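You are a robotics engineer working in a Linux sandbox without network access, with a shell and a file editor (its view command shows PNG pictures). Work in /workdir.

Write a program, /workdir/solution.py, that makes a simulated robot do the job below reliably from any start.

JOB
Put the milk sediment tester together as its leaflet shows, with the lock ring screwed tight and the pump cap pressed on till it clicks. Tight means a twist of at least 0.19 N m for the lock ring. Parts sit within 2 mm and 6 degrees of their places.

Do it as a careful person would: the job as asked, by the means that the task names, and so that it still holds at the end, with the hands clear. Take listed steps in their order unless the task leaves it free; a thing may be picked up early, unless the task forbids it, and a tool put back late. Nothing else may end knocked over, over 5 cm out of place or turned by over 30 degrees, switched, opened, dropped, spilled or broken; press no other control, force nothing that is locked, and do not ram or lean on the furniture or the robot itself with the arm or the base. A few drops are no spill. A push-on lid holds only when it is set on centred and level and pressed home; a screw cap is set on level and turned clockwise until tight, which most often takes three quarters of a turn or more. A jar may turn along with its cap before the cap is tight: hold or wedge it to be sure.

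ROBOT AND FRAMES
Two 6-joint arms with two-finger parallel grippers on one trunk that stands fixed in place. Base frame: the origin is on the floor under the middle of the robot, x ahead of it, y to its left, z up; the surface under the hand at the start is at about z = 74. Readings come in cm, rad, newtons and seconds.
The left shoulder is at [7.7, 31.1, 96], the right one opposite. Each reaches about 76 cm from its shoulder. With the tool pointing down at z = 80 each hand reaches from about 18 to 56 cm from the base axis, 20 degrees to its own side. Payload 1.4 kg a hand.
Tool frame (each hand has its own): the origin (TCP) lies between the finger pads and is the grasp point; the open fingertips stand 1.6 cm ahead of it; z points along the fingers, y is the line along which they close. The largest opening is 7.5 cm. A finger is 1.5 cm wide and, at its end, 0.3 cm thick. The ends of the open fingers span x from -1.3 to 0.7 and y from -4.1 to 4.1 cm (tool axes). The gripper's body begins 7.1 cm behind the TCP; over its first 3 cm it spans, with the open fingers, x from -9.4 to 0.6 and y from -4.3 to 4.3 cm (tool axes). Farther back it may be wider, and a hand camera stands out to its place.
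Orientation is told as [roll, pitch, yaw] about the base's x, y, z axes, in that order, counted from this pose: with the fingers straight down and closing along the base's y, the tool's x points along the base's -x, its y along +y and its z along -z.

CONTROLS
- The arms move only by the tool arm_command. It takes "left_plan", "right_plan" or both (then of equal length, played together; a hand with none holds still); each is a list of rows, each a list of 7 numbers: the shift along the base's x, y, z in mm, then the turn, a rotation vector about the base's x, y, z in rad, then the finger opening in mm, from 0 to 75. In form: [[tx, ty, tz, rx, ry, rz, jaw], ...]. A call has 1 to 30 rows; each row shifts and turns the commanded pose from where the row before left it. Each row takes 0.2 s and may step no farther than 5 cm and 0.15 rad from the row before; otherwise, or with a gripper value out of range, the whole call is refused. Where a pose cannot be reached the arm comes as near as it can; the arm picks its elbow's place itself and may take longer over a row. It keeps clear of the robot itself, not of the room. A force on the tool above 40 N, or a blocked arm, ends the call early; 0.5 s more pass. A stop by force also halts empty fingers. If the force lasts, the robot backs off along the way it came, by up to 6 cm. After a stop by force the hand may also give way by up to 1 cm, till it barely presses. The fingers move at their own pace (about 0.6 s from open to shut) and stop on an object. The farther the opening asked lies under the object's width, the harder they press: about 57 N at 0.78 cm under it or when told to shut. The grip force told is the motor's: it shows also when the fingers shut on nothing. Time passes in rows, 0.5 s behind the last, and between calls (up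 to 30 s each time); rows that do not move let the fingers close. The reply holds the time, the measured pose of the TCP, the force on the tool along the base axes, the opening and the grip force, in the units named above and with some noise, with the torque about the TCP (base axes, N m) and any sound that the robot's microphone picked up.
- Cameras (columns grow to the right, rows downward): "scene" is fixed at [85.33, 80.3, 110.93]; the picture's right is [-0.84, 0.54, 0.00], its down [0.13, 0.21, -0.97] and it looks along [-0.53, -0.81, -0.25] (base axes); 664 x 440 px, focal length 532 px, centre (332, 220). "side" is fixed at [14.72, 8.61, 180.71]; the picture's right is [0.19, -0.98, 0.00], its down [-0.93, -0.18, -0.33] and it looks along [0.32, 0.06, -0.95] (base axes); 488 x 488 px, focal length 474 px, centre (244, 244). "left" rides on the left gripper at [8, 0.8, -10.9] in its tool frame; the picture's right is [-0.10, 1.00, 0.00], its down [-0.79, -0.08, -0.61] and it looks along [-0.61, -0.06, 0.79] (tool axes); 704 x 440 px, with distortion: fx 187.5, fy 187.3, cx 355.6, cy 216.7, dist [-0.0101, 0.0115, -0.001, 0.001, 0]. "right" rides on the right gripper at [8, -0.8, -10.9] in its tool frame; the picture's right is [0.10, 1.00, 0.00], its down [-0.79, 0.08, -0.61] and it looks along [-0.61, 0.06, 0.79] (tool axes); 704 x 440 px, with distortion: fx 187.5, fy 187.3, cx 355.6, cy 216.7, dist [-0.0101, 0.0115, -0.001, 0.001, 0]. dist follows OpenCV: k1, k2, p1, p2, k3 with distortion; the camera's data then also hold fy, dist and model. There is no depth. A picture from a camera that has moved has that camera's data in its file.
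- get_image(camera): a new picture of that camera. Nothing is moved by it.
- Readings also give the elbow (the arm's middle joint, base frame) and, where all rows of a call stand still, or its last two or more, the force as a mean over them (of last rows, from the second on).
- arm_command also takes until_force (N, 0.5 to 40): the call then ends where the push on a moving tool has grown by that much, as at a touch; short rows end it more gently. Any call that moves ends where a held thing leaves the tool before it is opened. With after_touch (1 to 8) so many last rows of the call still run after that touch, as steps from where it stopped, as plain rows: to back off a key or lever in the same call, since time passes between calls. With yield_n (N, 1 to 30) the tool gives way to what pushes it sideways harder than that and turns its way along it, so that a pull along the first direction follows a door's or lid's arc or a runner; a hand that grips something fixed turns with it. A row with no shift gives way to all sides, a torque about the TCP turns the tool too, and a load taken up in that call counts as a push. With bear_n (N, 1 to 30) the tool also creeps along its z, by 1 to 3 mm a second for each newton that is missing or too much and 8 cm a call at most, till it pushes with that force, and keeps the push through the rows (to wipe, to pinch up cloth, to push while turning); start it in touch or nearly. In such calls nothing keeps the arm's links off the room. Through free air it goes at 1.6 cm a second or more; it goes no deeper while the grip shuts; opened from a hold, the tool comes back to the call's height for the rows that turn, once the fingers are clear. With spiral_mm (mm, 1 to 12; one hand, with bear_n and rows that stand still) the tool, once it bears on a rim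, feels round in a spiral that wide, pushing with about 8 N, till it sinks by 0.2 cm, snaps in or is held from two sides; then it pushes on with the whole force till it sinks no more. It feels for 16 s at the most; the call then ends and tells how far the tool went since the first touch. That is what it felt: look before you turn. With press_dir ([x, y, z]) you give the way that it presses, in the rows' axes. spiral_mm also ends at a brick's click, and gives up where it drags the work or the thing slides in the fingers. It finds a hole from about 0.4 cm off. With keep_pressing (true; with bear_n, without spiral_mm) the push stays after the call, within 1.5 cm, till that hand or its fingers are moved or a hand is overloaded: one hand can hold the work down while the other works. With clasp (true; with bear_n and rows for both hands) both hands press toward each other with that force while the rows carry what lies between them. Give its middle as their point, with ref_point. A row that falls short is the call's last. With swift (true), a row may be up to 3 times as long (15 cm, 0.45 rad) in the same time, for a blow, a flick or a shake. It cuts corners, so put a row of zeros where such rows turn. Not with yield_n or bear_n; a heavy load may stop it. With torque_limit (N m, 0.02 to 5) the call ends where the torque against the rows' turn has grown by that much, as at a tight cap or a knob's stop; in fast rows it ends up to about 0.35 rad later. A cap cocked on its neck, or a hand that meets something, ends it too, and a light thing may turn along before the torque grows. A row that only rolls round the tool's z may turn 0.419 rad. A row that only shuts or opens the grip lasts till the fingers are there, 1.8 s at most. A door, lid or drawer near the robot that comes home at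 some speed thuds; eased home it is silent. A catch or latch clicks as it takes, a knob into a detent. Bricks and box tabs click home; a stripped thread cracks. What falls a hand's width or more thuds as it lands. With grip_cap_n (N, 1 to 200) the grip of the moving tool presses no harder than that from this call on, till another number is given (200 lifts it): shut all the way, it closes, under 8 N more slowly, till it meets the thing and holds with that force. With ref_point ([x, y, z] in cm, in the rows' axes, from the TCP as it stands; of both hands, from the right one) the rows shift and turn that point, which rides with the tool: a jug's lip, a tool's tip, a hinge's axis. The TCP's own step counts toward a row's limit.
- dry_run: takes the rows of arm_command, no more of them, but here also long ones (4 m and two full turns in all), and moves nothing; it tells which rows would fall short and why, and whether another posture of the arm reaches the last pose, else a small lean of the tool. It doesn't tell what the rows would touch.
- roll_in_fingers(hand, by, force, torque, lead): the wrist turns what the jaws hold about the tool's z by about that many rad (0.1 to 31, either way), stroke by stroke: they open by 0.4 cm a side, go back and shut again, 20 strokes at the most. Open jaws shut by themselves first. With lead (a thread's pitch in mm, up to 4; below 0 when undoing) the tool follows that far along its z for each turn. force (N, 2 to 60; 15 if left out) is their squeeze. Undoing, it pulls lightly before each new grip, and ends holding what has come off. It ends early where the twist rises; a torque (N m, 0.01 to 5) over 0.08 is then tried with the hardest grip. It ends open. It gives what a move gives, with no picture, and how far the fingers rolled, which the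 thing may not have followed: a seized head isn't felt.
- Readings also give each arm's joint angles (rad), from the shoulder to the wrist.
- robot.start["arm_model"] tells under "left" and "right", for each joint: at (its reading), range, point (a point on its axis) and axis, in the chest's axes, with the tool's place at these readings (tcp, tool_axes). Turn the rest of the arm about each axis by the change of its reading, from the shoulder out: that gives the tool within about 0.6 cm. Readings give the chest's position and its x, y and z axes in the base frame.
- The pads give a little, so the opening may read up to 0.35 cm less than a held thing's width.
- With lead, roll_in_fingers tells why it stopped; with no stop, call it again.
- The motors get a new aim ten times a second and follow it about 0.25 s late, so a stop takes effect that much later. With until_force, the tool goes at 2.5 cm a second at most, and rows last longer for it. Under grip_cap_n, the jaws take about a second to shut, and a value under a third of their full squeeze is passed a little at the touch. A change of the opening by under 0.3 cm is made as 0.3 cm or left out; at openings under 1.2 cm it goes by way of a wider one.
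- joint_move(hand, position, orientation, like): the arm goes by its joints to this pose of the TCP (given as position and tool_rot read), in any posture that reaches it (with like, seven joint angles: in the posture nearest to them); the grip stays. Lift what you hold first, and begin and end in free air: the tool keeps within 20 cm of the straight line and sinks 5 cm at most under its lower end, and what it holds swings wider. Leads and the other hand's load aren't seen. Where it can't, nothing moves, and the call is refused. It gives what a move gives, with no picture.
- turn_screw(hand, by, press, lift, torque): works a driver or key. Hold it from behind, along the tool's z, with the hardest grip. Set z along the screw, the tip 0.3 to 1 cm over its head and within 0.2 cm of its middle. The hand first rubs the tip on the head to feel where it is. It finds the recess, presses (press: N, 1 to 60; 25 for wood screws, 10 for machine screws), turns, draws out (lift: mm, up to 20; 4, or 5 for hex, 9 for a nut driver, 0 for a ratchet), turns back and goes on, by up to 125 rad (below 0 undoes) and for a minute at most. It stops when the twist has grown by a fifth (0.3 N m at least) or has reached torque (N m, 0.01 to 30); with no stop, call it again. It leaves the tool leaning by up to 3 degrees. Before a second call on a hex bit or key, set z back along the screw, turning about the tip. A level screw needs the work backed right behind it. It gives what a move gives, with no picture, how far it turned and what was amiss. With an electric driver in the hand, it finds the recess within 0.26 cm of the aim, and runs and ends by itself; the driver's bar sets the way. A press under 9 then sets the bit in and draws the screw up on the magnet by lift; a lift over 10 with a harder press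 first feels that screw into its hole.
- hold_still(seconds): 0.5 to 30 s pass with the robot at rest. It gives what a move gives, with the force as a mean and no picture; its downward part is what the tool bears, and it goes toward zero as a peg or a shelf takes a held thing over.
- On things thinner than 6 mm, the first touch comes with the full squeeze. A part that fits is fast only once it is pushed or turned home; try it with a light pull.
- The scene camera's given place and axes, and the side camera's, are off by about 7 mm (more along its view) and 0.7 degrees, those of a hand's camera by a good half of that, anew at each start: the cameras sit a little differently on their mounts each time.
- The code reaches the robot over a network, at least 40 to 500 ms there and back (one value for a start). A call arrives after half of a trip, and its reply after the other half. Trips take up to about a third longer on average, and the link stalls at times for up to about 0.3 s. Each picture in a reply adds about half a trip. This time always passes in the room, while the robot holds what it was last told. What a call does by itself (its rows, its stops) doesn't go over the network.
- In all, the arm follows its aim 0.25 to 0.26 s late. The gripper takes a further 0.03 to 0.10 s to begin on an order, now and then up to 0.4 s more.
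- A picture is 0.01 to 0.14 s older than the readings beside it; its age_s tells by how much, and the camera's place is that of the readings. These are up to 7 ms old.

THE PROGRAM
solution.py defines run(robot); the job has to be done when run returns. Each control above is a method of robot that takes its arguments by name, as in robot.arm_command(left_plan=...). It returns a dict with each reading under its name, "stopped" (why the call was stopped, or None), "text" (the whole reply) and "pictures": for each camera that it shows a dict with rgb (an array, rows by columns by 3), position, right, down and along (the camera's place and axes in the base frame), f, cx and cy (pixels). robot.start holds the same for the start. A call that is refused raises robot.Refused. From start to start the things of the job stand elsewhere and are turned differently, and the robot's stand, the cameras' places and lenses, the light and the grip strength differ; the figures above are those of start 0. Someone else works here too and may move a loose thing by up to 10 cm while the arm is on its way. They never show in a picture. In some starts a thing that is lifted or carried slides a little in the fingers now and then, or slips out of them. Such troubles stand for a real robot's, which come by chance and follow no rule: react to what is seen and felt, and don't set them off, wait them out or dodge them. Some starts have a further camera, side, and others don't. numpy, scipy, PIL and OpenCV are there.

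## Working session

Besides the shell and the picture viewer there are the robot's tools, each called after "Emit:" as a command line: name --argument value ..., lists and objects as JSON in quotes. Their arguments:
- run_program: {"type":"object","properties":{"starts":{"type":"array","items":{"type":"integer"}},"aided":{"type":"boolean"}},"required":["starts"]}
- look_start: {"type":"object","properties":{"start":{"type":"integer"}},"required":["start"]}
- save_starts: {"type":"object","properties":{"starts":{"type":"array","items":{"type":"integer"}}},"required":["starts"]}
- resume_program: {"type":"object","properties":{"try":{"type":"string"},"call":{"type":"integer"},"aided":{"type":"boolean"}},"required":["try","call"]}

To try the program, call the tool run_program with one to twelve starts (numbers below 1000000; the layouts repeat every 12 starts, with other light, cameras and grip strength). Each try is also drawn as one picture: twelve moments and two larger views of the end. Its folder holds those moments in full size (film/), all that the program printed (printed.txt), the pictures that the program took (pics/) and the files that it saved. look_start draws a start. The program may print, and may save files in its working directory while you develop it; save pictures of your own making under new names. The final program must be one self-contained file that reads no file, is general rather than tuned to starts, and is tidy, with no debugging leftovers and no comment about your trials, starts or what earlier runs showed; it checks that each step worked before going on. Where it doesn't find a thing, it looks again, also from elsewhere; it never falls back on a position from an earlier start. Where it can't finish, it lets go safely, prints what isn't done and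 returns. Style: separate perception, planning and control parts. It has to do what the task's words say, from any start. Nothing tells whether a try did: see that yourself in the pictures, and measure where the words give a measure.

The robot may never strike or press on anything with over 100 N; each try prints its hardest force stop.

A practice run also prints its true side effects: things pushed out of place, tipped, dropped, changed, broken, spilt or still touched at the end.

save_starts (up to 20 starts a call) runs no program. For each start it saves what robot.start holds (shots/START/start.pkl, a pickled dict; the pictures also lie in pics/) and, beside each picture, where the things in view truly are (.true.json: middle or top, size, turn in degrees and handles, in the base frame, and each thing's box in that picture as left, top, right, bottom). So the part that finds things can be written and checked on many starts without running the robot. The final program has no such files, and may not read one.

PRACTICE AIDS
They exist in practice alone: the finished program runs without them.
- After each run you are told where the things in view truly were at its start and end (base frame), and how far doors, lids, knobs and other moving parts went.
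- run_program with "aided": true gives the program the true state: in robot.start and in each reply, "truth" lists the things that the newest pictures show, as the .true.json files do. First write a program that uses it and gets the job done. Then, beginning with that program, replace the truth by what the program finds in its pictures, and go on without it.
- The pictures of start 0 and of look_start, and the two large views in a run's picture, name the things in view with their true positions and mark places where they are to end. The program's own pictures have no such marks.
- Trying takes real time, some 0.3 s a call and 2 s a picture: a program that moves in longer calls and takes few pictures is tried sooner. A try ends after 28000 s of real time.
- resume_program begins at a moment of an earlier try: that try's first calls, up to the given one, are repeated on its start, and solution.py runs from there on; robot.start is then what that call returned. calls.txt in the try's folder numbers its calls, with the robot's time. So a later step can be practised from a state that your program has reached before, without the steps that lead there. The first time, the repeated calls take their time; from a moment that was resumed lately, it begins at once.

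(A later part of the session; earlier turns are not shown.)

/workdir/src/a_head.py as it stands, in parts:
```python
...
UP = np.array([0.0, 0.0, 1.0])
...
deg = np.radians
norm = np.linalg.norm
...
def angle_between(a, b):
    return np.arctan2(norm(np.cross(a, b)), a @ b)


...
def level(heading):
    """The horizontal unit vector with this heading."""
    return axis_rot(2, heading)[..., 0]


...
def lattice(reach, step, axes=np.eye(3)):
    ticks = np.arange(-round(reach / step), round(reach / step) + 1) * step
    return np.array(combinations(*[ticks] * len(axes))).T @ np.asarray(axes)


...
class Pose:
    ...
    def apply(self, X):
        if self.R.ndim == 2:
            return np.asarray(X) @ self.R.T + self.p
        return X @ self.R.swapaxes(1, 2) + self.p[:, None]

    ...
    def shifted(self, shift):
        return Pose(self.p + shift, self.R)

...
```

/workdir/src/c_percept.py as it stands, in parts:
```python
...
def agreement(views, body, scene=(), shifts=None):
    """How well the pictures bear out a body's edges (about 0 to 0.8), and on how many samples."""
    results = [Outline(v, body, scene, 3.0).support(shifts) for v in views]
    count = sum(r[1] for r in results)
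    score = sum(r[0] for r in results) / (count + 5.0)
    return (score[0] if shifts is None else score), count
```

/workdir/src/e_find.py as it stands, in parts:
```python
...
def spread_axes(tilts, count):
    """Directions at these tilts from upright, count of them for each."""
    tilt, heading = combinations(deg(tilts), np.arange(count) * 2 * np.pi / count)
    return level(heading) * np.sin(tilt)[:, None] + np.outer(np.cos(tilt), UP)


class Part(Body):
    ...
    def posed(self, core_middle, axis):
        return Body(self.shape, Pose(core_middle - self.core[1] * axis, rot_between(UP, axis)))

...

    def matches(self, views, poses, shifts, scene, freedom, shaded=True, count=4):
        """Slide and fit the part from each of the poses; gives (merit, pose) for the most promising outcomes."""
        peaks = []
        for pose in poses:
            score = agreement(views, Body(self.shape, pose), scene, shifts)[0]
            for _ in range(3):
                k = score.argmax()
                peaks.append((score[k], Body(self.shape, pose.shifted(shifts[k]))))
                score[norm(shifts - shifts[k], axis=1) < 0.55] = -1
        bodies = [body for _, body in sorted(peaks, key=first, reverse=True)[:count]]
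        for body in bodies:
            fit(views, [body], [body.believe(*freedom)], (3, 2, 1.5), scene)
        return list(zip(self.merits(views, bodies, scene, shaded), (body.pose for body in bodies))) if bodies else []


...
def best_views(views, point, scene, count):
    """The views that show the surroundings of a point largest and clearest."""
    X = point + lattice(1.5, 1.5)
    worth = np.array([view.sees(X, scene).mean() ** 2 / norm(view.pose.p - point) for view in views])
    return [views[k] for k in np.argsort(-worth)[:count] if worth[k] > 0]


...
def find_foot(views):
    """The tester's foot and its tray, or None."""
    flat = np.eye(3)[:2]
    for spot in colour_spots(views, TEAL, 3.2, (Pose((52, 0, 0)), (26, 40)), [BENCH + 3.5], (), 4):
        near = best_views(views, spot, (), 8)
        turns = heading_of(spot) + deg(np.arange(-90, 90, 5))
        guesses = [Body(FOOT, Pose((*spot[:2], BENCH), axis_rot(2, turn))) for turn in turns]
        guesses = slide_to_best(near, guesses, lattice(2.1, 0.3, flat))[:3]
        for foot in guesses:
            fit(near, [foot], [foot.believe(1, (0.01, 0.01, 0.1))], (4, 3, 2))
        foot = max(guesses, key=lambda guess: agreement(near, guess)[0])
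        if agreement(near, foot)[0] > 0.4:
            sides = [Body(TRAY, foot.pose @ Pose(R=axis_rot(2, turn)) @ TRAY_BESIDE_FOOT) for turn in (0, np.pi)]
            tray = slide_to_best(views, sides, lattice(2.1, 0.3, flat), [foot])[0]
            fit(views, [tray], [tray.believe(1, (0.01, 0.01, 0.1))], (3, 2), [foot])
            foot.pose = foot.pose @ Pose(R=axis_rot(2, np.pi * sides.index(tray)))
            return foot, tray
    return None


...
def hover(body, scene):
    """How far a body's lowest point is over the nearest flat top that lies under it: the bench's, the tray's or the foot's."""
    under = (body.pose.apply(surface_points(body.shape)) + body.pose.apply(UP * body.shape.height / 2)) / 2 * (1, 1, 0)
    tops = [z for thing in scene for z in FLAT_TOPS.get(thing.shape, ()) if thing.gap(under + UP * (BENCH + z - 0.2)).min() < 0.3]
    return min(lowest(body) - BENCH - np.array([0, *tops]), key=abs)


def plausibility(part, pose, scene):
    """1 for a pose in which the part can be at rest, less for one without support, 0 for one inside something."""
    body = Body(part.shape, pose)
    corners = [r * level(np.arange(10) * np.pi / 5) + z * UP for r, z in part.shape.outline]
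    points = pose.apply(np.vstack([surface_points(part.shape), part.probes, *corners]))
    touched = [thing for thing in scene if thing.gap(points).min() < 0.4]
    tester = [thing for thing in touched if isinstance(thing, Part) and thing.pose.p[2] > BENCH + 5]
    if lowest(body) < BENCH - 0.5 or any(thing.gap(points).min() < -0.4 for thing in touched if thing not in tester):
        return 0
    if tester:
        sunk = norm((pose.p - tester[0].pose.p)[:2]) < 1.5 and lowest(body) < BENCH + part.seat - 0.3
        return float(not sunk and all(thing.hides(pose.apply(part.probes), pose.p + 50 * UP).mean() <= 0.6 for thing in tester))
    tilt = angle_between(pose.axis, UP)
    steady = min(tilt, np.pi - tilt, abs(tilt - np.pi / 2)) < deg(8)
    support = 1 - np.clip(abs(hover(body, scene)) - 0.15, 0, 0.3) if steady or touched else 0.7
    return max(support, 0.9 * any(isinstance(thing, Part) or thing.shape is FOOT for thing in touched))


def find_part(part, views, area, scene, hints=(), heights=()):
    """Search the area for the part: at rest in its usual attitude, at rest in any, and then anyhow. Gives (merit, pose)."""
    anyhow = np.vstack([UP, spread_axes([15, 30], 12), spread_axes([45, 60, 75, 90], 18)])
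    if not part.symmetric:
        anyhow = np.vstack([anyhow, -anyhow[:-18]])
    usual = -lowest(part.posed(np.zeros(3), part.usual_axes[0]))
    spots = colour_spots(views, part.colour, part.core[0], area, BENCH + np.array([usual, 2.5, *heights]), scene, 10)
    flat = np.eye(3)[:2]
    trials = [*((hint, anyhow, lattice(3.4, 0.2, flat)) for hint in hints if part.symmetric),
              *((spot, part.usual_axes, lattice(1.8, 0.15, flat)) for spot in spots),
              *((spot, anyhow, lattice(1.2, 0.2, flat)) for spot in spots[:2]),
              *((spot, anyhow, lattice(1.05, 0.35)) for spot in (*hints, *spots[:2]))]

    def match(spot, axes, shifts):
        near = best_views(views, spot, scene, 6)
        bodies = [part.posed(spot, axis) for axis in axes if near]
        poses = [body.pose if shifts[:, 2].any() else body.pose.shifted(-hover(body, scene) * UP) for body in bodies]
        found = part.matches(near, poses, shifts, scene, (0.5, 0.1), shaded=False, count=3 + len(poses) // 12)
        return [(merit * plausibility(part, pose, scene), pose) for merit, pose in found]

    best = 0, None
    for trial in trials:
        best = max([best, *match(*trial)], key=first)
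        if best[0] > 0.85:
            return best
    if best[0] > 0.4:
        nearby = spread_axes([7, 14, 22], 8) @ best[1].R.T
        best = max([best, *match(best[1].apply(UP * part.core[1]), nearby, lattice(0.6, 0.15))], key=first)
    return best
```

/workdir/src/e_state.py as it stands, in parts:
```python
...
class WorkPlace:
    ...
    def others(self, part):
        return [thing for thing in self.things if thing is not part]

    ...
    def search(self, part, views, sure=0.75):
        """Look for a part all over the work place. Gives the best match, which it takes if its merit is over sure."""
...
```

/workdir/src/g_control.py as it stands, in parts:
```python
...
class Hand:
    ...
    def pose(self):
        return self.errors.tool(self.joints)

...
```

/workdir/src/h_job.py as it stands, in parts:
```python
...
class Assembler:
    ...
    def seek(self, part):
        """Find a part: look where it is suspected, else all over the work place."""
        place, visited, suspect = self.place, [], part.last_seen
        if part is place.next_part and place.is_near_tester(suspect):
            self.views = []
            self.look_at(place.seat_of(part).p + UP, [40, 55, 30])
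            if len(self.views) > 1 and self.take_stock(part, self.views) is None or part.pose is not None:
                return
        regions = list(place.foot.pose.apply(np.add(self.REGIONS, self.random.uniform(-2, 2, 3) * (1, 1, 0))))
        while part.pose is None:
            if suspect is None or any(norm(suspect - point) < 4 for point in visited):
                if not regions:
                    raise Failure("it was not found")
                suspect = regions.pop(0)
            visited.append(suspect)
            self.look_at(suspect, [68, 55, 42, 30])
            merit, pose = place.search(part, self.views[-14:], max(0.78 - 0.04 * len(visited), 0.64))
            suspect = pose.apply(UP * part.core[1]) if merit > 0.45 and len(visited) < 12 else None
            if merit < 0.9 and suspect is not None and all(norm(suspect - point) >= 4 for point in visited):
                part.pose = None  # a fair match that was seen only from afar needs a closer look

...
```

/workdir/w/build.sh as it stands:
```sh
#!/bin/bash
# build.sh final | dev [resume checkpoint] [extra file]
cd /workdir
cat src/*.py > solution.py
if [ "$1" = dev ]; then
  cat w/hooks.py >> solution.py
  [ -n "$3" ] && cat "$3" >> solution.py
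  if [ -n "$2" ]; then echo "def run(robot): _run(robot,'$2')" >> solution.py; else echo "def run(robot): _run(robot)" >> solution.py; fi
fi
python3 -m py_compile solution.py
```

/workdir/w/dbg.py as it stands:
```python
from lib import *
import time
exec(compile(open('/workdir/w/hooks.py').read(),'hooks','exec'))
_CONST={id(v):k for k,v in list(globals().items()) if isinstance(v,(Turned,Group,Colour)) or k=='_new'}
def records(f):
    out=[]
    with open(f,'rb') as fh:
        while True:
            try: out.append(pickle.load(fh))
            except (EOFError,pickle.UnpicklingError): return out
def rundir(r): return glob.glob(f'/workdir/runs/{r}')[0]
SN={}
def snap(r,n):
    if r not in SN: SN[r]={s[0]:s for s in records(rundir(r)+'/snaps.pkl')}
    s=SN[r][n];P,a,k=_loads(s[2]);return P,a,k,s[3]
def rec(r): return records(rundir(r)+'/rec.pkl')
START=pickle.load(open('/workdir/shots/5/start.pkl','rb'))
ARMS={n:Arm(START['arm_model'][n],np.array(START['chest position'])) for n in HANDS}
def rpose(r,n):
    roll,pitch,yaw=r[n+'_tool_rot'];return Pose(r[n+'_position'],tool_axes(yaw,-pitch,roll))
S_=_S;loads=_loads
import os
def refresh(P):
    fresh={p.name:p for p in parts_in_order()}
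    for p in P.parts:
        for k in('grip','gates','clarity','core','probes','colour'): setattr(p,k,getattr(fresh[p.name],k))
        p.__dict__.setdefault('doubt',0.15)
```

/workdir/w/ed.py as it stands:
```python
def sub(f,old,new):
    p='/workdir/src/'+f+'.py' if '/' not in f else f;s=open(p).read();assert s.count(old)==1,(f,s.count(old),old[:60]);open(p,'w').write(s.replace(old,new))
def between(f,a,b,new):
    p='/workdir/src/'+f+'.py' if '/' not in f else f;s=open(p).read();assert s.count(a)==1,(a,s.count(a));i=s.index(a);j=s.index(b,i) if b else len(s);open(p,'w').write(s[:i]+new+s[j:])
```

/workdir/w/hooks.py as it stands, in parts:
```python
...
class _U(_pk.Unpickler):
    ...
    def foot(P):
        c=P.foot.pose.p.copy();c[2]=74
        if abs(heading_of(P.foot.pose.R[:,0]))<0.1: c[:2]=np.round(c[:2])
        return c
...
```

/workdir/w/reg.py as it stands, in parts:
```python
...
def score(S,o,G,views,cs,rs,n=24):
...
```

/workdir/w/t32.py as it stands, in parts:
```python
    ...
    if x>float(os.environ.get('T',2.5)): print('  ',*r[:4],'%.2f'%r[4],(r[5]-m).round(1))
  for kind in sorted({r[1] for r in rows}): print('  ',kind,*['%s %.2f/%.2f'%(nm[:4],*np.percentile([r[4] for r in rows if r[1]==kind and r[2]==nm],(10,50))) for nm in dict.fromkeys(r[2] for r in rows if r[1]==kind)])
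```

View /workdir/w/a.png

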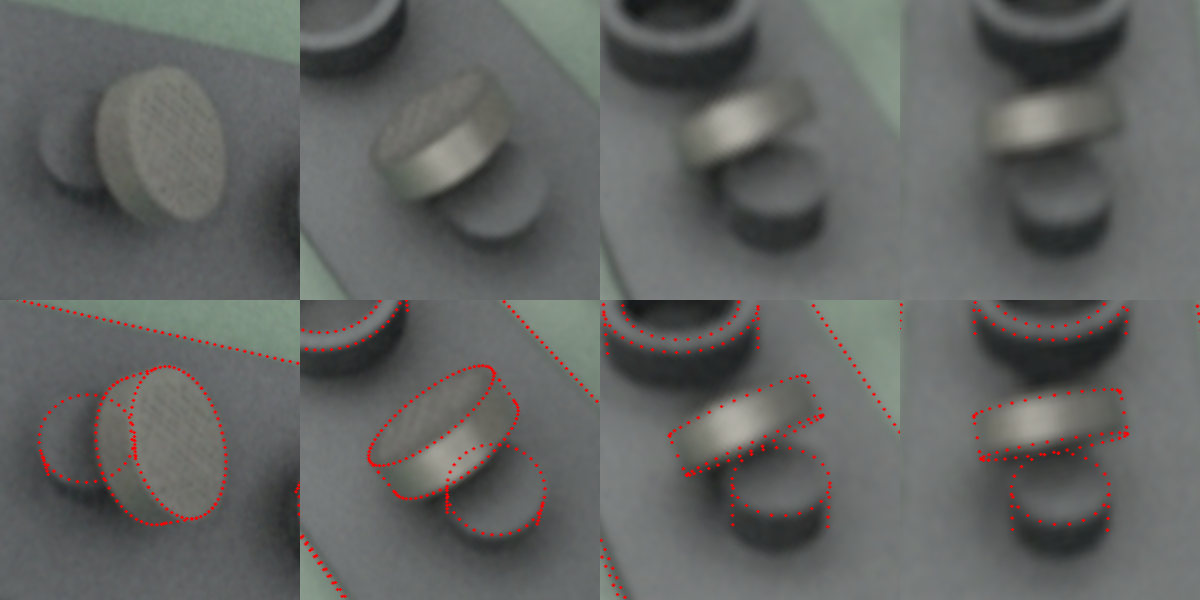

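```bash
cd /workdir/w; export OMP_NUM_THREADS=1 OPENBLAS_NUM_THREADS=1; grep -H "search sieve" ../runs/0[34]*/log.txt | cut -c9-150; cat ../src/c_percept.py | sed -n 60,233p
```

```text
031_start0/log.txt:[46 71s] #8 search sieve disc 12 1.04 [59.37  9.42 76.14]  est-true [-0.5 -1.8 -0.6] tilt 2/0
031_start0/log.txt:[205 295s] #34 search sieve disc 2 1.14 [24.44 -8.62 74.3 ]  est-true [-1.6 -3.3  3. ] tilt 1/0
031_start0/log.txt:[245 358s] #40 search sieve disc 2 1.16 [24.41 -8.63 74.07]  est-true [ 0.  -2.5  0.7] tilt 2/0
031_start3/log.txt:[46 75s] #8 search sieve disc 12 1.04 [54.49  8.72 76.2 ]  est-true [0.7 1.2 0. ] tilt 3/0
031_start4/log.txt:[46 74s] #8 search sieve disc 12 1.05 [50.26  4.19 76.21]  est-true [ 0.4 -0.1  0.1] tilt 3/0
031_start5/log.txt:[46 75s] #8 search sieve disc 12 1.06 [50.34  4.3  76.19]  est-true [-0.9  0.  -0.1] tilt 3/0
032_start1/log.txt:[46 71s] #8 search sieve disc 12 0.74 [47.86  3.64 75.68] 
032_start1/log.txt:[46 71s] #9 search sieve disc 12 0.74 [47.86  3.64 75.68] 
032_start1/log.txt:[54 118s] #10 search sieve disc 14 0.84 [47.73  3.61 75.59]  est-true [-1.2 -1.3 -0.8] tilt 31/31
032_start2/log.txt:[46 80s] #8 search sieve disc 12 0.86 [39.45 20.29 74.92]  est-true [-122.8  111.    -9.8] tilt 3/49
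032_start2/log.txt:[150 263s] #23 search sieve disc 2 0.63 [48.16  8.99 78.27] 
032_start2/log.txt:[158 288s] #24 search sieve disc 4 0.64 [ 64.43 -13.58  75.09] 
032_start2/log.txt:[166 315s] #25 search sieve disc 6 0.70 [51.47 -4.99 81.02] 
032_start2/log.txt:[174 341s] #26 search sieve disc 8 0.69 [62.95  5.23 75.31] 
032_start2/log.txt:[182 370s] #27 search sieve disc 10 1.00 [51.97 -4.87 80.72]  est-true [   2.6 -140.5   48.2] tilt 3/49
032_start4/log.txt:[46 73s] #8 search sieve disc 12 1.05 [50.26  4.21 76.2 ]  est-true [ 0.3  0.1 -0. ] tilt 3/0
032_start6/log.txt:[46 90s] #8 search sieve disc 12 1.13 [45.22 -0.64 76.21]  est-true [0.9 0.6 0.1] tilt 3/0
033_start120/log.txt:[46 76s] #8 search sieve disc 12 0.98 [59.33  9.39 76.13]  est-true [-0.9 -2.1 -0.7] tilt 3/0
033_start121/log.txt:[46 74s] #8 search sieve disc 12 0.81 [47.89  3.67 75.65]  est-true [ 0.2 -0.8 -0.3] tilt 33/31
033_start122/log.txt:[46 68s] #8 search sieve disc 12 0.70 [51.65  9.41 74.85] 
033_start123/log.txt:[46 80s] #8 search sieve disc 12 1.05 [54.23  8.74 76.2 ]  est-true [-2.1  1.4 -0. ] tilt 4/0
033_start124/log.txt:[46 79s] #8 search sieve disc 12 1.10 [50.25  4.15 76.21]  est-true [ 0.3 -0.5  0.1] tilt 2/0
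033_start125/log.txt:[46 86s] #8 search sieve disc 12 1.11 [50.31  4.34 76.2 ]  est-true [-1.1  0.4  0. ] tilt 2/0
033_start126/log.txt:[46 75s] #8 search sieve disc 12 1.15 [45.14 -0.65 76.26]  est-true [0.2 0.6 0.6] tilt 3/0
033_start127/log.txt:[46 72s] #8 search sieve disc 12 1.11 [50.64  4.25 76.21]  est-true [-0.8  0.5  0.1] tilt 3/0
033_start128/log.txt:[46 70s] #8 search sieve disc 12 0.72 [ 66.47 -29.94  75.8 ] 
033_start129/log.txt:[46 78s] #8 search sieve disc 12 1.07 [49.37 13.96 76.21]  est-true [-0.6 -0.4  0.1] tilt 4/0
033_start130/log.txt:[46 71s] #8 search sieve disc 12 0.98 [47.83 13.55 76.39]  est-true [-5.6 -1.4  4.8] tilt 10/49
033_start131/log.txt:[46 71s] #8 search sieve disc 12 0.91 [49.06  4.13 75.58]  est-true [ 4.3 -0.7 -5.1] tilt 52/48
037_start1/log.txt:[54 112s] #8 search sieve disc 14 0.97 [47.88  3.62 75.58]  est-true [ 0.2 -1.2 -1. ] tilt 32/31
037_start2/log.txt:[54 126s] #8 search sieve disc 14 0.60 [51.27  9.04 75.61] 
037_start2/log.txt:[62 168s] #9 search sieve disc 14 0.57 [51.25  9.06 75.58] 
037_start2/log.txt:[70 209s] #10 search sieve disc 14 0.63 [51.36  9.22 76.13] 
037_start2/log.txt:[78 248s] #11 search sieve disc 14 0.66 [51.33  9.2  76.12] 
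037_start2/log.txt:[86 292s] #12 search sieve disc 14 0.66 [51.33  9.2  76.12] 
037_start2/log.txt:[94 334s] #13 search sieve disc 14 0.81 [51.32  9.16 76.04]  est-true [-0.1  0.3 -0.3] tilt 49/49
037_start2/log.txt:[289 659s] #44 search sieve disc 2 1.31 [52.94  7.96 74.78]  est-true [ 0.1  0.6 -0.2] tilt 3/0
037_start4/log.txt:[53 112s] #8 search sieve disc 14 1.26 [50.29  4.22 76.21]  est-true [0.5 0.1 0.1] tilt 4/0
037_start7/log.txt:[54 123s] #8 search sieve disc 14 1.21 [50.69  4.19 76.16]  est-true [-0.5 -0.2 -0.4] tilt 4/0
043_start134/log.txt:[54 120s] #8 search sieve disc 14 0.74 [58.47 -4.6  74.27]  est-true [  66.7 -138.7  -16.5] tilt 14/49
043_start134/log.txt:[153 322s] #21 search sieve disc 4 0.94 [51.31 -4.73 81.17]  est-true [  -3.3 -140.3   52.6] tilt 14/49
043_start134/log.txt:[210 445s] #29 search sieve disc 4 0.87 [51.45 -4.7  81.16]  est-true [  -3.1 -140.    52.5] tilt 13/49
043_start134/log.txt:[234 519s] #32 search sieve disc 4 0.80 [50.98  9.2  75.91]  est-true [-3.5  0.7 -1.7] tilt 50/49
043_start136/log.txt:[53 116s] #8 search sieve disc 14 1.24 [50.25  4.19 76.2 ]  est-true [ 0.2 -0.3  0. ] tilt 4/0
043_start138/log.txt:[53 136s] #8 search sieve disc 14 1.20 [45.21 -0.64 76.21]  est-true [0.6 0.6 0.1] tilt 5/0
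043_start140/log.txt:[54 114s] #8 search sieve disc 14 0.85 [57.31  8.58 75.54]  est-true [ 0.5 -0.8 -0.2] tilt 29/29
043_start141/log.txt:[54 138s] #8 search sieve disc 14 1.20 [49.41 13.98 76.21]  est-true [-0.1 -0.2  0. ] tilt 3/0
043_start142/log.txt:[53 119s] #8 search sieve disc 14 1.01 [48.67 13.75 76.01]  est-true [ 0.1 -0.4 -0.6] tilt 48/49
043_start142/log.txt:[156 306s] #23 search sieve disc 2 0.93 [47.93 13.28 75.12]  est-true [-0.8 -3.4 -6. ] tilt 16/35
043_start142/log.txt:[175 350s] #26 search sieve disc 2 1.14 [48.11 13.78 75.6 ]  est-true [-0.5  0.1 -1.7] tilt 32/35
    def bench_colour(self):
        X = lattice(1, 0.05, [(14, 0, 0), (0, 36, 0)]) + (47, -4, BENCH)
        colours = self.sample(self.project(X[self.sees(X)]), method=cv2.INTER_LINEAR) if self.sees(X).any() else self.image[0]
        green = colours[:, 1] > 1.05 * np.maximum(colours[:, 0], colours[:, 2])
        return np.median(colours[green] if green.sum() > 20 else colours, 0) + 1

    def project(self, X):
        P = self.pose.local(X)
        z = np.maximum(P[..., 2], 0.05)
        x, y = P[..., 0] / z, P[..., 1] / z
        k1, k2, p1, p2, k3 = self.dist
        r2 = np.minimum(x * x + y * y, 5.0)
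        k = 1 + r2 * (k1 + r2 * (k2 + r2 * k3))
        u = x * k + 2 * p1 * x * y + p2 * (r2 + 2 * x * x)
        v = y * k + 2 * p2 * x * y + p1 * (r2 + 2 * y * y)
        return np.stack([u, v], -1) * self.focal + self.centre

    def normalised(self, pixels):
        K = np.array([[self.focal[0], 0, self.centre[0]], [0, self.focal[1], self.centre[1]], [0, 0, 1]])
        points = np.asarray(pixels, float).reshape(-1, 1, 2)
        return cv2.undistortPointsIter(points, K, self.dist, None, None, (3, 30, 1e-9)).reshape(-1, 2)

    def frames(self, X, border=4):
        uv, (rows, columns) = self.project(X), self.rgb.shape[:2]
        inside = (uv > border).all(-1) & (uv < [columns - 1 - border, rows - 1 - border]).all(-1)
        return inside & (self.pose.local(X)[..., 2] > 1.0)

    def sees(self, X, scene=()):
        """Which points lie in the picture and are hidden neither by a hand nor by the scene."""
        seen = self.frames(X)
        for thing in [*self.blockers, *scene]:
            if seen.any():
                seen[seen] = ~thing.hides(X[seen], self.pose.p)
        return seen

    def pixel_size(self, X):
        return max(self.pose.local(X)[2], 0.4 * norm(X - self.pose.p)) / self.focal[0]

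    def sample(self, uv, image=None, method=cv2.INTER_CUBIC):
        image = self.image if image is None else image
        flat = uv.reshape(-1, 2).clip(-99, 9999).astype(np.float32)
        grid = np.r_[flat, np.zeros((-len(flat) % 256, 2), np.float32)].reshape(-1, 256, 2)
        values = cv2.remap(image, grid, None, method, borderMode=cv2.BORDER_REPLICATE)
        return values.reshape(grid.shape[0] * 256, -1)[:len(flat)].reshape(*uv.shape[:-1], -1)


def edge_field(image, blur, faint=0.16):
    """Per pixel the direction of the edge as (cos 2a, sin 2a), fading to zero where there is none."""
    smooth = cv2.GaussianBlur(np.sqrt(image.clip(min=0) + 10), (0, 0), blur)
    gx, gy = cv2.Sobel(smooth, -1, 1, 0, scale=0.125), cv2.Sobel(smooth, -1, 0, 1, scale=0.125)
    xx, yy, xy = (gx * gx).sum(2), (gy * gy).sum(2), (gx * gy).sum(2)
    energy = xx + yy + 1e-9
    gain = 1 / (energy + faint * np.sqrt(energy) + faint ** 2 / 2)
    return np.dstack([(xx - yy) * gain, 2 * xy * gain])


class Outline:
    """The edges of a body that a view should show."""

    def __init__(self, view, body, scene=(), spacing=2.0):
        eye = body.pose.local(view.pose.p)
        rows = body.shape.edges(eye, spacing * view.pixel_size(body.pose.p))
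        if len(rows):
            rows = rows[view.sees(body.pose.apply(rows[:, :3]), [b for b in scene if b is not body])]
        self.view, self.body = view, body
        self.points, self.tangents, self.kind, self.weight, self.label = rows[:, :3], rows[:, 3:6], *rows[:, 6:].T

    def place(self):
        """The samples in the world, their pixels and their normals in the picture."""
        X = self.body.pose.apply(self.points)
        uv = self.view.project(X)
        t = unit(self.view.project(X + 0.01 * self.tangents @ self.body.pose.R.T) - uv)
        return X, uv, np.c_[t[:, 1], -t[:, 0]]

    def support(self, shifts=None):
        """Sum of the picture's agreement with the samples, for each shift of the body, and its most."""
        shifts = np.zeros((1, 3)) if shifts is None else shifts
        if not len(self.points):
            return np.zeros(len(shifts)), 0.0
        X, _, n = self.place()
        field = self.view.sample(self.view.project(X + shifts[:, None]), self.view.field, cv2.INTER_LINEAR)
        wanted = np.c_[n[:, 0] ** 2 - n[:, 1] ** 2, 2 * n[:, 0] * n[:, 1]] * self.weight[:, None]
        return (field * wanted).sum((1, 2)), self.weight.sum()

    def cede(self, rival):
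        """Give up the samples that fall on the edges of another outline."""
        if len(self.points) and len(rival.points):
            (_, uv, n), (_, rival_uv, rival_n) = self.place(), rival.place()
            across = n @ rival_uv.T - (n * uv).sum(1)[:, None]
            self.weight = self.weight * ~((cdist(uv, rival_uv) < 2.5) & (np.abs(across) < 1.1) & (np.abs(n @ rival_n.T) > 0.95)).any(1)

    def search(self, reach):
        """Look across each sample, up to reach pixels, for the picture's edge."""
        _, uv, n = self.place()
        s = np.arange(-reach - 3.0, reach + 3.01, 0.5)
        along = np.c_[-n[:, 1], n[:, 0]]
        pixels = uv[:, None, None] + s[:, None, None] * n[:, None, None] + np.array([-1, 0, 1])[:, None] * along[:, None, None]
        profile = self.view.sample(pixels).mean(2)
        x = np.arange(-4, 5) * 0.5
        bell = np.exp(-x * x / (2 * 0.65 ** 2))
        slope = x * bell / (x * x * bell).sum()
        trough = (x * x - (x * x * bell).sum() / bell.sum()) * bell
        windows = np.lib.stride_tricks.sliding_window_view(profile, 9, axis=1)
        response = np.where(self.kind[:, None] == DARK_LINE,
                            (windows.mean(2) @ (4 * trough / np.abs(trough).sum())).clip(min=0),
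                            norm(windows @ slope, axis=2))
        s, before, here, after = s[5:-5], response[:, :-2], response[:, 1:-1], response[:, 2:]
        peak = (here >= before) & (here > after)
        merit = peak * np.sqrt(here) * np.exp(-0.5 * (s / (0.6 * reach + 0.3)) ** 2)
        i, k = np.arange(len(uv)), merit.argmax(1)
        bend = np.minimum(before[i, k] - 2 * here[i, k] + after[i, k], -1e-6)
        offset = s[k] + 0.25 * ((before[i, k] - after[i, k]) / bend).clip(-1, 1)
        strength = here[i, k] * peak[i, k]
        self.found = uv + offset[:, None] * n
        self.trust = self.weight * strength ** 2 / (strength ** 2 + 9.0 ** 2)
        self.scale = 0.3 * reach + 0.05

    def misses(self):
        _, uv, n = self.place()
        return ((self.found - uv) * n).sum(1)

    def linearise(self):
        X, uv, n = self.place()
        miss = ((self.found - uv) * n).sum(1)
        a = np.stack([((self.view.project(X + 0.01 * e) - uv) * n).sum(1) for e in np.eye(3)], 1) / 0.01
        w = np.sqrt(self.trust / (1 + (miss / self.scale) ** 2) ** 2) / 0.6
        J = np.c_[a, np.cross(X - self.body.pose.p, a), -a, -np.cross(X - self.view.pose.p, a)] * w[:, None]
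        return [self.body, self.view], J.T @ J, -J.T @ (miss * w)


def solve_step(free, factors):
    """One Gauss-Newton step on the free estimates; gives the covariance of each."""
    ends = np.cumsum([e.size for e in free])
    span = {id(e): np.arange(end - e.size, end) for e, end in zip(free, ends)}
    H, g = 1e-4 * np.eye(ends[-1]), np.zeros(ends[-1])
    for e in free:
        if e.information is not None:
            H[np.ix_(span[id(e)], span[id(e)])] += e.information
            g[span[id(e)]] += e.information @ e.error()
    for factor in factors:
        members, Hf, gf = factor.linearise()
        index = np.concatenate([span.get(id(e), np.full(e.size, -1)) for e in members])
        own = np.flatnonzero(index >= 0)
        H[np.ix_(index[own], index[own])] += Hf[np.ix_(own, own)]
        g[index[own]] += gf[own]
    covariance = np.linalg.inv(H)
    delta = -covariance @ g
    for e in free:
        e.step(delta[span[id(e)]])
        e.covariance = covariance[np.ix_(span[id(e)], span[id(e)])]


def fit(views, bodies, free, reaches=(3, 2, 1.5), scene=(), factors=()):
    """Move the free views and bodies until the bodies' edges lie on those in the pictures."""
    scene = [*bodies, *(b for b in scene if b not in bodies)]
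    outlines = []
    for k, reach in enumerate(reaches):
        if k == 0 or reaches[k - 1] > 2:
            outlines = [Outline(v, b, scene) for v in views for b in bodies]
            outlines = [o for o in outlines if len(o.points) > 3]
        for outline in outlines:
            outline.search(reach)
        for _ in range(3):
            solve_step(free, [*outlines, *factors])
    return outlines


def agreement(views, body, scene=(), shifts=None):
    """How well the pictures bear out a body's edges (about 0 to 0.8), and on how many samples."""
    results = [Outline(v, body, scene, 3.0).support(shifts) for v in views]
    count = sum(r[1] for r in results)
    score = sum(r[0] for r in results) / (count + 5.0)
    return (score[0] if shifts is None else score), count
```

```bash
cd /workdir/w; export OMP_NUM_THREADS=1 OPENBLAS_NUM_THREADS=1; python - <<'E'
from ed import *
sub('e_find','''    corners = [r * level(np.arange(10) * np.pi / 5) + z * UP for r, z in part.shape.outline]
''','''    outline = part.shape.outline
    corners = [r * level(np.arange(10) * np.pi / 5) + z * UP for r, z in (*outline, *(outline + np.roll(outline, 1, 0)) / 2)]
''')
E
cat > t64.py <<'E'
from dbg import *
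cases=[('037_start1',8),('037_start2',8),('037_start2',10),('043_start134',8),('043_start140',8),('043_start142',8),('043_start142',23),('033_start122',8),('033_start130',8),('033_start131',8),('033_start128',8)]
A1=np.vstack([UP, spread_axes([15, 30], 12), spread_axes([45, 60, 75, 90], 18)])
A2=np.vstack([UP,*[spread_axes([t],int(round(30*np.sin(deg(t))))) for t in range(12,91,13)]])
print(len(A1),len(A2))
for R,n in cases:
    P,a,k,T=snap(R,n);part,views=a[:2];refresh(P);sc=[t for t in P.others(part)]+[P.leaflet];t=T[part.name]
    true=np.array(t['centre'])+(np.round(P.foot.pose.p)*0)
    spot=P.sieve_post if n<20 else part.last_seen
    shifts=lattice(3.4,.2,np.eye(3)[:2])
    for nv in(6,3):
      near=best_views(views,spot,sc,nv)
      for A in(A1,A2):
        t0=time.time();peaks=[]
        for ax in A:
            b=part.posed(spot,ax);b.pose=b.pose.shifted(-hover(b,sc)*UP);score=agreement(near,b,sc,shifts)[0]
            for _ in range(3):
                k=score.argmax();peaks.append((score[k],b.pose.shifted(shifts[k])));score[norm(shifts-shifts[k],axis=1)<.55]=-1
        peaks.sort(key=first,reverse=True)
        ok=[norm(p.apply(UP*.5)-true)<.55 and abs(np.degrees(angle_between(p.axis,UP))-t['tilt'])<14 for s,p in peaks]
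        pl=[plausibility(part,p,sc)>0 for s,p in peaks[:100]]
        r=ok.index(True) if True in ok else -1
        print(R,n,nv,len(A),'rank',r,'plaus rank',sum(pl[:r]),pl[r] if r<100 else '','%.2f/%.2f'%(peaks[r][0],peaks[0][0]),'%.1fs'%(time.time()-t0),flush=True)
E
python t64.py
```

```text
97 147
037_start1 8 6 97 rank 0 plaus rank 0 True 0.57/0.57 3.1s
037_start1 8 6 147 rank 0 plaus rank 0 True 0.56/0.56 4.0s
037_start1 8 3 97 rank 0 plaus rank 0 True 0.65/0.65 2.2s
037_start1 8 3 147 rank 0 plaus rank 0 True 0.61/0.61 3.3s
037_start2 8 6 97 rank 12 plaus rank 1 True 0.33/0.37 3.9s
037_start2 8 6 147 rank 0 plaus rank 0 True 0.40/0.40 5.5s
037_start2 8 3 97 rank 7 plaus rank 2 True 0.33/0.39 1.9s
037_start2 8 3 147 rank 0 plaus rank 0 True 0.42/0.42 2.7s
037_start2 10 6 97 rank 4 plaus rank 1 True 0.32/0.33 3.3s
037_start2 10 6 147 rank 0 plaus rank 0 True 0.39/0.39 4.9s
037_start2 10 3 97 rank 2 plaus rank 1 True 0.33/0.34 1.9s
037_start2 10 3 147 rank 0 plaus rank 0 True 0.41/0.41 3.2s
043_start134 8 6 97 rank 48 plaus rank 2 True 0.27/0.36 3.8s
043_start134 8 6 147 rank 4 plaus rank 0 True 0.34/0.37 5.5s
043_start134 8 3 97 rank 8 plaus rank 2 True 0.32/0.39 2.1s
043_start134 8 3 147 rank 0 plaus rank 0 True 0.38/0.38 3.1s
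043_start140 8 6 97 rank 2 plaus rank 0 True 0.37/0.39 3.7s
043_start140 8 6 147 rank 0 plaus rank 0 True 0.39/0.39 5.5s
043_start140 8 3 97 rank 0 plaus rank 0 True 0.42/0.42 2.1s
043_start140 8 3 147 rank 0 plaus rank 0 True 0.42/0.42 3.2s
043_start142 8 6 97 rank 0 plaus rank 0 True 0.59/0.59 3.9s
043_start142 8 6 147 rank 0 plaus rank 0 True 0.57/0.57 5.3s
043_start142 8 3 97 rank 0 plaus rank 0 True 0.59/0.59 2.1s
043_start142 8 3 147 rank 0 plaus rank 0 True 0.56/0.56 3.2s
043_start142 23 6 97 rank -1 plaus rank 53 True 0.12/0.57 1.6s
043_start142 23 6 147 rank -1 plaus rank 49 True 0.10/0.54 2.2s
043_start142 23 3 97 rank -1 plaus rank 53 True 0.12/0.57 1.5s
043_start142 23 3 147 rank -1 plaus rank 49 True 0.10/0.54 2.3s
033_start122 8 6 97 rank 110 plaus rank 27  0.26/0.49 3.2s
033_start122 8 6 147 rank 115 plaus rank 24  0.27/0.51 4.4s
033_start122 8 3 97 rank 165 plaus rank 25  0.29/0.62 1.5s
033_start122 8 3 147 rank 228 plaus rank 25  0.30/0.62 2.4s
033_start130 8 6 97 rank 0 plaus rank 0 True 0.74/0.74 3.1s
033_start130 8 6 147 rank 0 plaus rank 0 True 0.74/0.74 4.2s
033_start130 8 3 97 rank 0 plaus rank 0 True 0.85/0.85 1.6s
033_start130 8 3 147 rank 0 plaus rank 0 True 0.85/0.85 2.5s
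033_start131 8 6 97 rank 0 plaus rank 0 True 0.69/0.69 3.0s
033_start131 8 6 147 rank 0 plaus rank 0 True 0.69/0.69 4.3s
033_start131 8 3 97 rank 0 plaus rank 0 True 0.73/0.73 1.5s
033_start131 8 3 147 rank 0 plaus rank 0 True 0.74/0.74 2.4s
033_start128 8 6 97 rank 117 plaus rank 2  0.25/0.39 3.1s
033_start128 8 6 147 rank 114 plaus rank 7  0.27/0.41 4.2s
033_start128 8 3 97 rank 164 plaus rank 10  0.26/0.47 1.5s
033_start128 8 3 147 rank 226 plaus rank 10  0.26/0.46 2.2s
```

```bash
cd /workdir/w; export OMP_NUM_THREADS=1 OPENBLAS_NUM_THREADS=1; python - <<'E'
from ed import *
sub('e_find','''    def matches(self, views, poses, shifts, scene, freedom, shaded=True, count=4):
        """Slide and fit the part from each of the poses; gives (merit, pose) for the most promising outcomes."""''','''    def matches(self, views, poses, shifts, scene, freedom, shaded=True, count=4, admit=bool):
        """Slide and fit the part from each of the poses; gives (merit, pose) for the most promising admitted outcomes."""''')
sub('e_find','''        bodies = [body for _, body in sorted(peaks, key=first, reverse=True)[:count]]
''','''        bodies = list(itertools.islice((body for _, body in sorted(peaks, key=first, reverse=True) if admit(body.pose)), count))
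''')
sub('e_find','''    anyhow = np.vstack([UP, spread_axes([15, 30], 12), spread_axes([45, 60, 75, 90], 18)])
    if not part.symmetric:
        anyhow = np.vstack([anyhow, -anyhow[:-18]])
''','''    tilts = range(12, 91, 13) if part.symmetric else range(15, 180, 15)
    anyhow = np.vstack([UP, -UP, *(spread_axes([tilt], round((30 if part.symmetric else 24) * np.sin(deg(tilt)))) for tilt in tilts)])
''')
sub('e_find','''        found = part.matches(near, poses, shifts, scene, (0.5, 0.1), shaded=False, count=3 + len(poses) // 12)
        return [(merit * plausibility(part, pose, scene), pose) for merit, pose in found]
''','''        found = part.matches(near, poses, shifts, scene, (0.5, 0.1), False, 3 + len(poses) // 20, plausible)
        return [(merit * plausible(pose), pose) for merit, pose in found]
''')
sub('e_find','''    flat = np.eye(3)[:2]
    trials = [''','''    flat, plausible = np.eye(3)[:2], functools.partial(plausibility, part, scene=scene)
    trials = [''')
sub('e_find','''    best = 0, None
    for trial in trials:
        best = max([best, *match(*trial)], key=first)
        if best[0] > 0.85:
            return best
    if best[0] > 0.4:
        nearby = spread_axes([7, 14, 22], 8) @ best[1].R.T
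        best = max([best, *match(best[1].apply(UP * part.core[1]), nearby, lattice(0.6, 0.15))], key=first)
    return best''','''    best = 0, None
    for trial in trials:
        best = max([best, *match(*trial)], key=first)
        if best[0] > 0.85:
            return best
    if best[0] > 0.4:
        nearby = spread_axes([7, 14, 22], 8) @ best[1].R.T
        best = max([best, *match(best[1].apply(UP * part.core[1]), nearby, lattice(0.6, 0.15))], key=first)
    return best''')
E
sed -i 's/anyhow = np.vstack(\[UP, -UP, \*(spread/anyhow = np.vstack([UP, UP if part.symmetric else -UP, *(spread/' ../src/e_find.py
cat > t65.py <<'E'
from dbg import *
cases=[(c.split(':')[0],int(c.split(':')[1])) for c in sys.argv[1:]]
for R,n in cases:
    P,a,k,T=snap(R,n);part,views=a[:2];refresh(P);t=T[part.name];t0=time.time()
    m,pose=P.search(part,views);part.pose=pose
    print(R,n,part.name,'%.2f'%m,pose and (part.middle-t['centre'])*10,pose and '%.0f/%s'%(np.degrees(angle_between(pose.axis,UP)),t['tilt']),'%.0fs'%(time.time()-t0),flush=True)
E
(python t65.py 037_start1:8 037_start2:8 037_start2:9 037_start2:10 043_start134:8 043_start134:21 043_start134:29 043_start134:32 > o1 &  python t65.py 043_start140:8 043_start142:8 043_start142:23 043_start142:26 033_start122:8 033_start130:8 033_start131:8 033_start128:8 032_start2:8 > o2; wait; cat o1 o2)
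```

```text
037_start1 8 sieve disc 0.98 [ 0.14 -1.06 -0.69] 32/31 8s
037_start2 8 sieve disc 0.74 [-0.73  0.48 -0.18] 49/49 25s
037_start2 9 sieve disc 0.74 [-0.69  0.54 -0.1 ] 49/49 26s
037_start2 10 sieve disc 0.76 [-0.47  0.39  0.19] 48/49 25s
043_start134 8 sieve disc 0.72 [-3.95 -0.11  0.1 ] 50/49 28s
043_start134 21 sieve disc 0.64 [-5.25 -0.52 -1.1 ] 52/49 17s
043_start134 29 sieve disc 0.65 [-8.35 -5.82 -2.65] 39/49 17s
043_start134 32 sieve disc 0.80 [-3.29  0.74 -1.57] 49/49 19s
043_start140 8 sieve disc 0.85 [ 0.51 -0.76 -0.25] 29/29 26s
043_start142 8 sieve disc 1.01 [ 0.12 -0.36 -0.54] 48/49 8s
043_start142 23 sieve disc 0.92 [-0.36 -3.43 -6.82] 15/35 3s
043_start142 26 sieve disc 1.10 [-0.31 -0.6  -2.41] 30/35 3s
033_start122 8 sieve disc 0.63 [-27.18   1.95  -3.2 ] 38/49 25s
033_start130 8 sieve disc 1.19 [-1.08 -0.91 -0.25] 44/49 6s
033_start131 8 sieve disc 1.16 [-0.91 -0.19 -0.3 ] 46/48 6s
033_start128 8 sieve disc 0.79 [  74.4  -380.84   -5.51] 33/29 25s
032_start2 8 sieve disc 0.65 [-26.94   3.15  -2.64] 41/49 23s
```

```bash
cd /workdir/w; python - <<'E'
from ed import *
between('e_find','    tilts = range(12, 91, 13)','    usual = -lowest','''    tilts, density = (range(12, 91, 13), 30) if part.symmetric else (range(15, 181, 15), 24)
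    anyhow = np.vstack([UP, *(spread_axes([tilt], max(1, round(density * np.sin(deg(tilt))))) for tilt in tilts)])
''')
sub('h_job','max(0.78 - 0.04 * len(visited), 0.64)','max(0.73 - 0.03 * len(visited), 0.62)')
E
./build.sh final
```

```text
(no output)
```

Emit:
run_program --starts '[203,206]'

```text
start 203: the program ran to its end; ended at 1513 s after 898 calls; force stops 0; side effects: none; picture: runs/044_start203/film.png
truly, at the start (base frame, cm): drain insert middle [44.4, -13.7, 75.1], turned -4.0 degrees; sieve disc middle [48.3, 4.4, 76.4], turned -99.0 degrees; seal ring middle [45.6, 16.2, 74.7], turned -143.0 degrees; filter pad middle [43.0, 4.0, 76.4], turned -90.0 degrees; tester barrel middle [32.7, -16.6, 79.0], turned -69.0 degrees; lock ring middle [64.5, 0.3, 76.2], turned -144.0 degrees; pump cap middle [60.5, -15.4, 76.4], turned -94.0 degrees; test sample middle [39.0, 41.0, 78.0], turned -90.0 degrees; test sample middle [39.0, 48.5, 78.0], turned -90.0 degrees; test sample middle [39.0, 33.5, 78.0], turned -90.0 degrees; test sample middle [46.5, 41.0, 78.0], turned -90.0 degrees; test sample middle [46.5, 48.5, 78.0], turned -90.0 degrees; test sample middle [46.5, 33.5, 78.0], turned -90.0 degrees; test sample middle [54.0, 48.5, 78.0], turned -90.0 degrees; test sample middle [54.0, 33.5, 78.0], turned -90.0 degrees; test sample middle [61.5, 41.0, 78.0], turned -90.0 degrees
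truly, at the end (base frame, cm): drain insert middle [52.0, -10.0, 80.9], turned 4.0 degrees; sieve disc middle [52.0, -10.0, 82.2], turned 124.0 degrees; seal ring middle [52.0, -9.9, 82.8], turned -129.0 degrees; filter pad middle [51.9, -9.9, 82.9], turned -90.0 degrees; tester barrel middle [52.0, -9.9, 88.1], turned -62.0 degrees; lock ring middle [52.0, -10.0, 82.3], turned -155.0 degrees; pump cap middle [52.0, -9.9, 96.0], turned -133.0 degrees; test sample middle [39.0, 33.5, 78.0], turned -90.0 degrees; test sample middle [39.0, 41.0, 78.0], turned -90.0 degrees; test sample middle [46.5, 33.5, 78.0], turned -90.0 degrees; test sample middle [39.0, 48.5, 78.0], turned -90.0 degrees; test sample middle [46.5, 41.0, 78.0], turned -90.0 degrees; test sample middle [46.5, 48.5, 78.0], turned -90.0 degrees; test sample middle [54.0, 33.5, 78.0], turned -90.0 degrees; clamp knob middle [46.0, -52.5, 75.1], turned -90.0 degrees; test sample middle [54.0, 48.5, 78.0], turned -90.0 degrees
sieve disc: it slipped out of the fingers
The tester is assembled.

start 206: the program ran to its end; ended at 1388 s after 746 calls; force stops 0; side effects: none; picture: runs/044_start206/film.png
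truly, at the start (base frame, cm): drain insert middle [39.5, 20.2, 75.1], turned 50.0 degrees; sieve disc middle [51.7, 9.2, 76.4], turned -86.0 degrees; seal ring middle [58.5, -15.0, 74.7], turned 59.0 degrees; filter pad middle [43.0, 9.0, 76.4], turned -90.0 degrees; tester barrel middle [40.0, -34.9, 79.0], turned -14.0 degrees; lock ring middle [49.2, -28.5, 76.2], turned -124.0 degrees; pump cap middle [42.0, -12.7, 76.4], turned -128.0 degrees; test sample middle [39.0, 38.5, 78.0], turned -90.0 degrees; test sample middle [39.0, 46.0, 78.0], turned -90.0 degrees; test sample middle [39.0, 53.5, 78.0], turned -90.0 degrees; test sample middle [46.5, 38.5, 78.0], turned -90.0 degrees; test sample middle [46.5, 46.0, 78.0], turned -90.0 degrees; test sample middle [46.5, 53.5, 78.0], turned -90.0 degrees; test sample middle [54.0, 38.5, 78.0], turned -90.0 degrees; test sample middle [54.0, 53.5, 78.0], turned -90.0 degrees; clamp knob middle [46.0, -47.5, 75.1], turned -90.0 degrees
truly, at the end (base frame, cm): drain insert middle [52.0, -4.9, 80.9], turned 19.0 degrees; sieve disc middle [52.0, -4.9, 82.2], turned -137.0 degrees; filter pad middle [52.0, -4.8, 82.9], turned -100.0 degrees; tester barrel middle [52.0, -4.9, 88.1], turned 38.0 degrees; lock ring middle [52.0, -5.0, 82.3], turned -81.0 degrees; pump cap middle [38.8, -43.7, 76.4], turned 97.0 degrees; test sample middle [39.0, 38.5, 78.0], turned -90.0 degrees; test sample middle [39.0, 46.0, 78.0], turned -90.0 degrees; test sample middle [46.5, 38.5, 78.0], turned -90.0 degrees; test sample middle [46.5, 46.0, 78.0], turned -90.0 degrees; test sample middle [39.0, 53.5, 78.0], turned -90.0 degrees; clamp knob middle [46.0, -47.5, 75.1], turned -90.0 degrees; rubber stopper middle [37.8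, -55.5, 75.9], turned -90.0 degrees; test sample middle [54.0, 38.5, 78.0], turned -90.0 degrees; test sample middle [46.5, 53.5, 78.0], turned -90.0 degrees; rubber stopper middle [43.0, -55.5, 75.9], turned -90.0 degrees
pump cap: it slipped out of the fingers
pump cap: there is no way to take hold of it
pump cap: there is no way to take hold of it
pump cap: there is no way to take hold of it
pump cap: there is no way to take hold of it
pump cap: there is no way to take hold of it
pump cap: there is no way to take hold of it
pump cap: there is no way to take hold of it
pump cap: there is no way to take hold of it
pump cap: there is no way to take hold of it
Not done: pump cap
```

View /workdir/runs/044_start206/film.png

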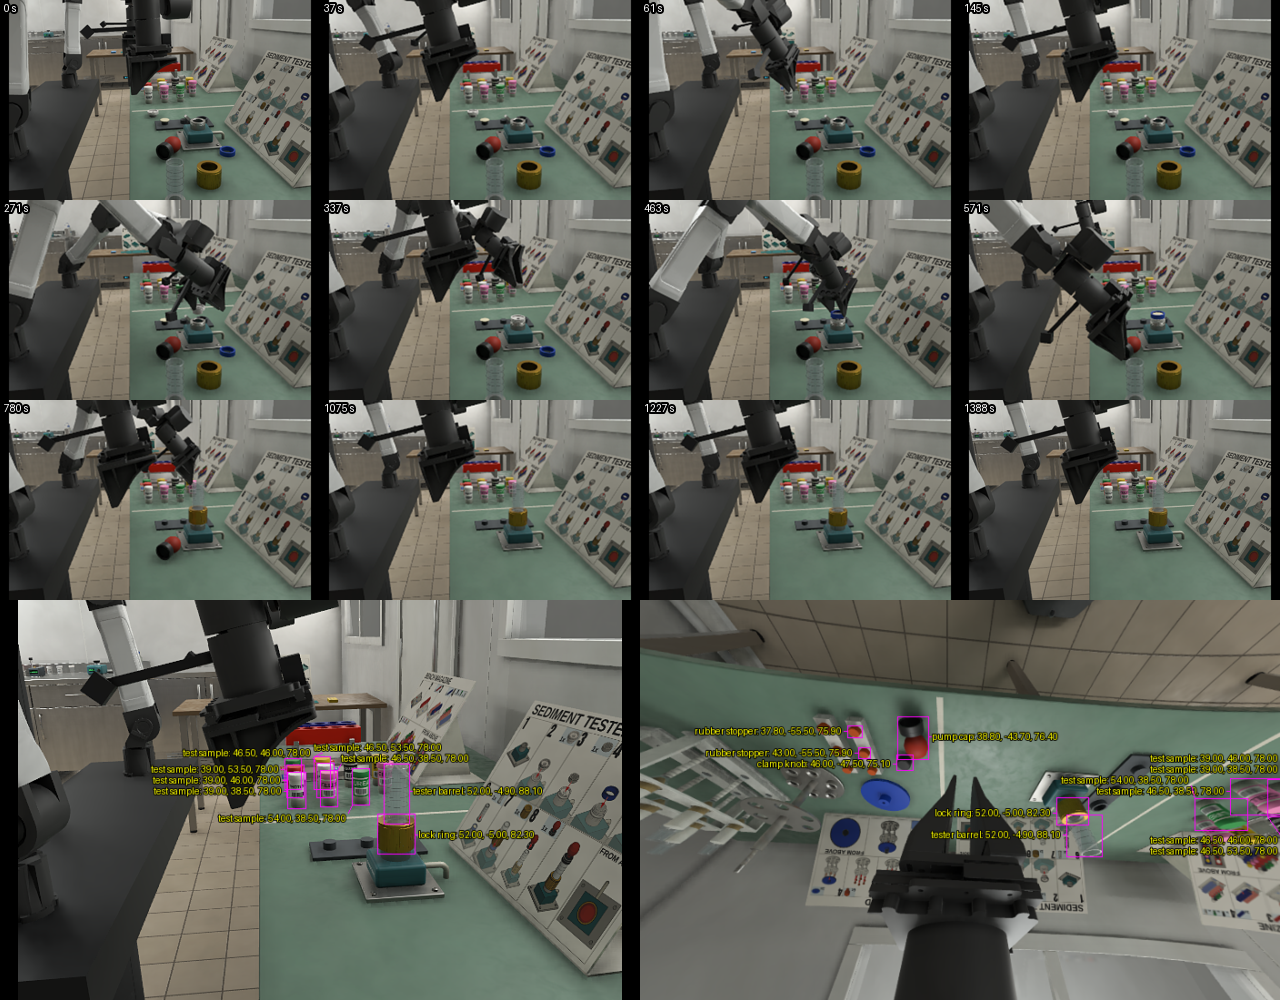

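```bash
cd /workdir/runs/044_start206; ls; grep -n -i "stop\|left the" calls.txt | head; wc -l calls.txt; sed -n 600,680p calls.txt | cut -c1-150
```

```text
calls.txt
film
film.png
pics
printed.txt
solution.py
746 calls.txt
600 952.5 s get_image
601 954.2 s arm_command
602 957.0 s arm_command
603 958.0 s hold_still
604 963.0 s arm_command
605 964.3 s arm_command
606 965.4 s hold_still
607 970.0 s arm_command
608 971.0 s hold_still
609 971.1 s get_image
610 972.8 s arm_command
611 974.9 s arm_command
612 976.0 s hold_still
613 981.9 s arm_command
614 983.2 s arm_command
615 984.3 s hold_still
616 988.9 s arm_command
617 989.9 s hold_still
618 990.0 s get_image
619 991.7 s arm_command
620 992.8 s arm_command
621 995.0 s arm_command
622 996.0 s hold_still
623 997.4 s arm_command
624 998.8 s arm_command
625 999.8 s hold_still
626 1001.0 s arm_command
627 1003.1 s arm_command
628 1007.2 s arm_command
629 1008.3 s hold_still
630 1009.7 s arm_command
631 1013.9 s arm_command
632 1014.9 s hold_still
633 1015.0 s get_image
634 1017.6 s arm_command
635 1018.6 s hold_still
636 1018.7 s get_image
637 1021.0 s arm_command
638 1022.2 s arm_command
639 1023.4 s arm_command
640 1024.5 s arm_command
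641 1025.7 s arm_command
642 1026.8 s arm_command
643 1028.0 s arm_command
644 1029.1 s arm_command
645 1030.3 s arm_command
646 1031.4 s hold_still
647 1031.4 s get_image
648 1033.0 s arm_command
649 1034.1 s arm_command
650 1035.3 s arm_command
651 1036.3 s hold_still
652 1036.4 s get_image
653 1039.5 s arm_command
654 1040.6 s hold_still
655 1042.5 s arm_command
656 1042.6 s get_image
657 1045.2 s arm_command
658 1046.5 s arm_command
659 1047.6 s hold_still
660 1048.8 s arm_command
661 1050.7 s arm_command
662 1053.9 s arm_command
663 1055.0 s hold_still
664 1061.9 s arm_command
665 1063.5 s arm_command
666 1064.5 s hold_still
667 1064.6 s get_image
668 1070.8 s arm_command
669 1074.3 s arm_command
670 1075.4 s hold_still
671 1079.8 s arm_command
672 1080.8 s hold_still
673 1080.9 s get_image
674 1088.9 s arm_command
675 1094.4 s arm_command
676 1095.5 s hold_still
677 1095.5 s get_image
678 1101.2 s arm_command
679 1104.7 s arm_command
680 1105.8 s hold_still
```

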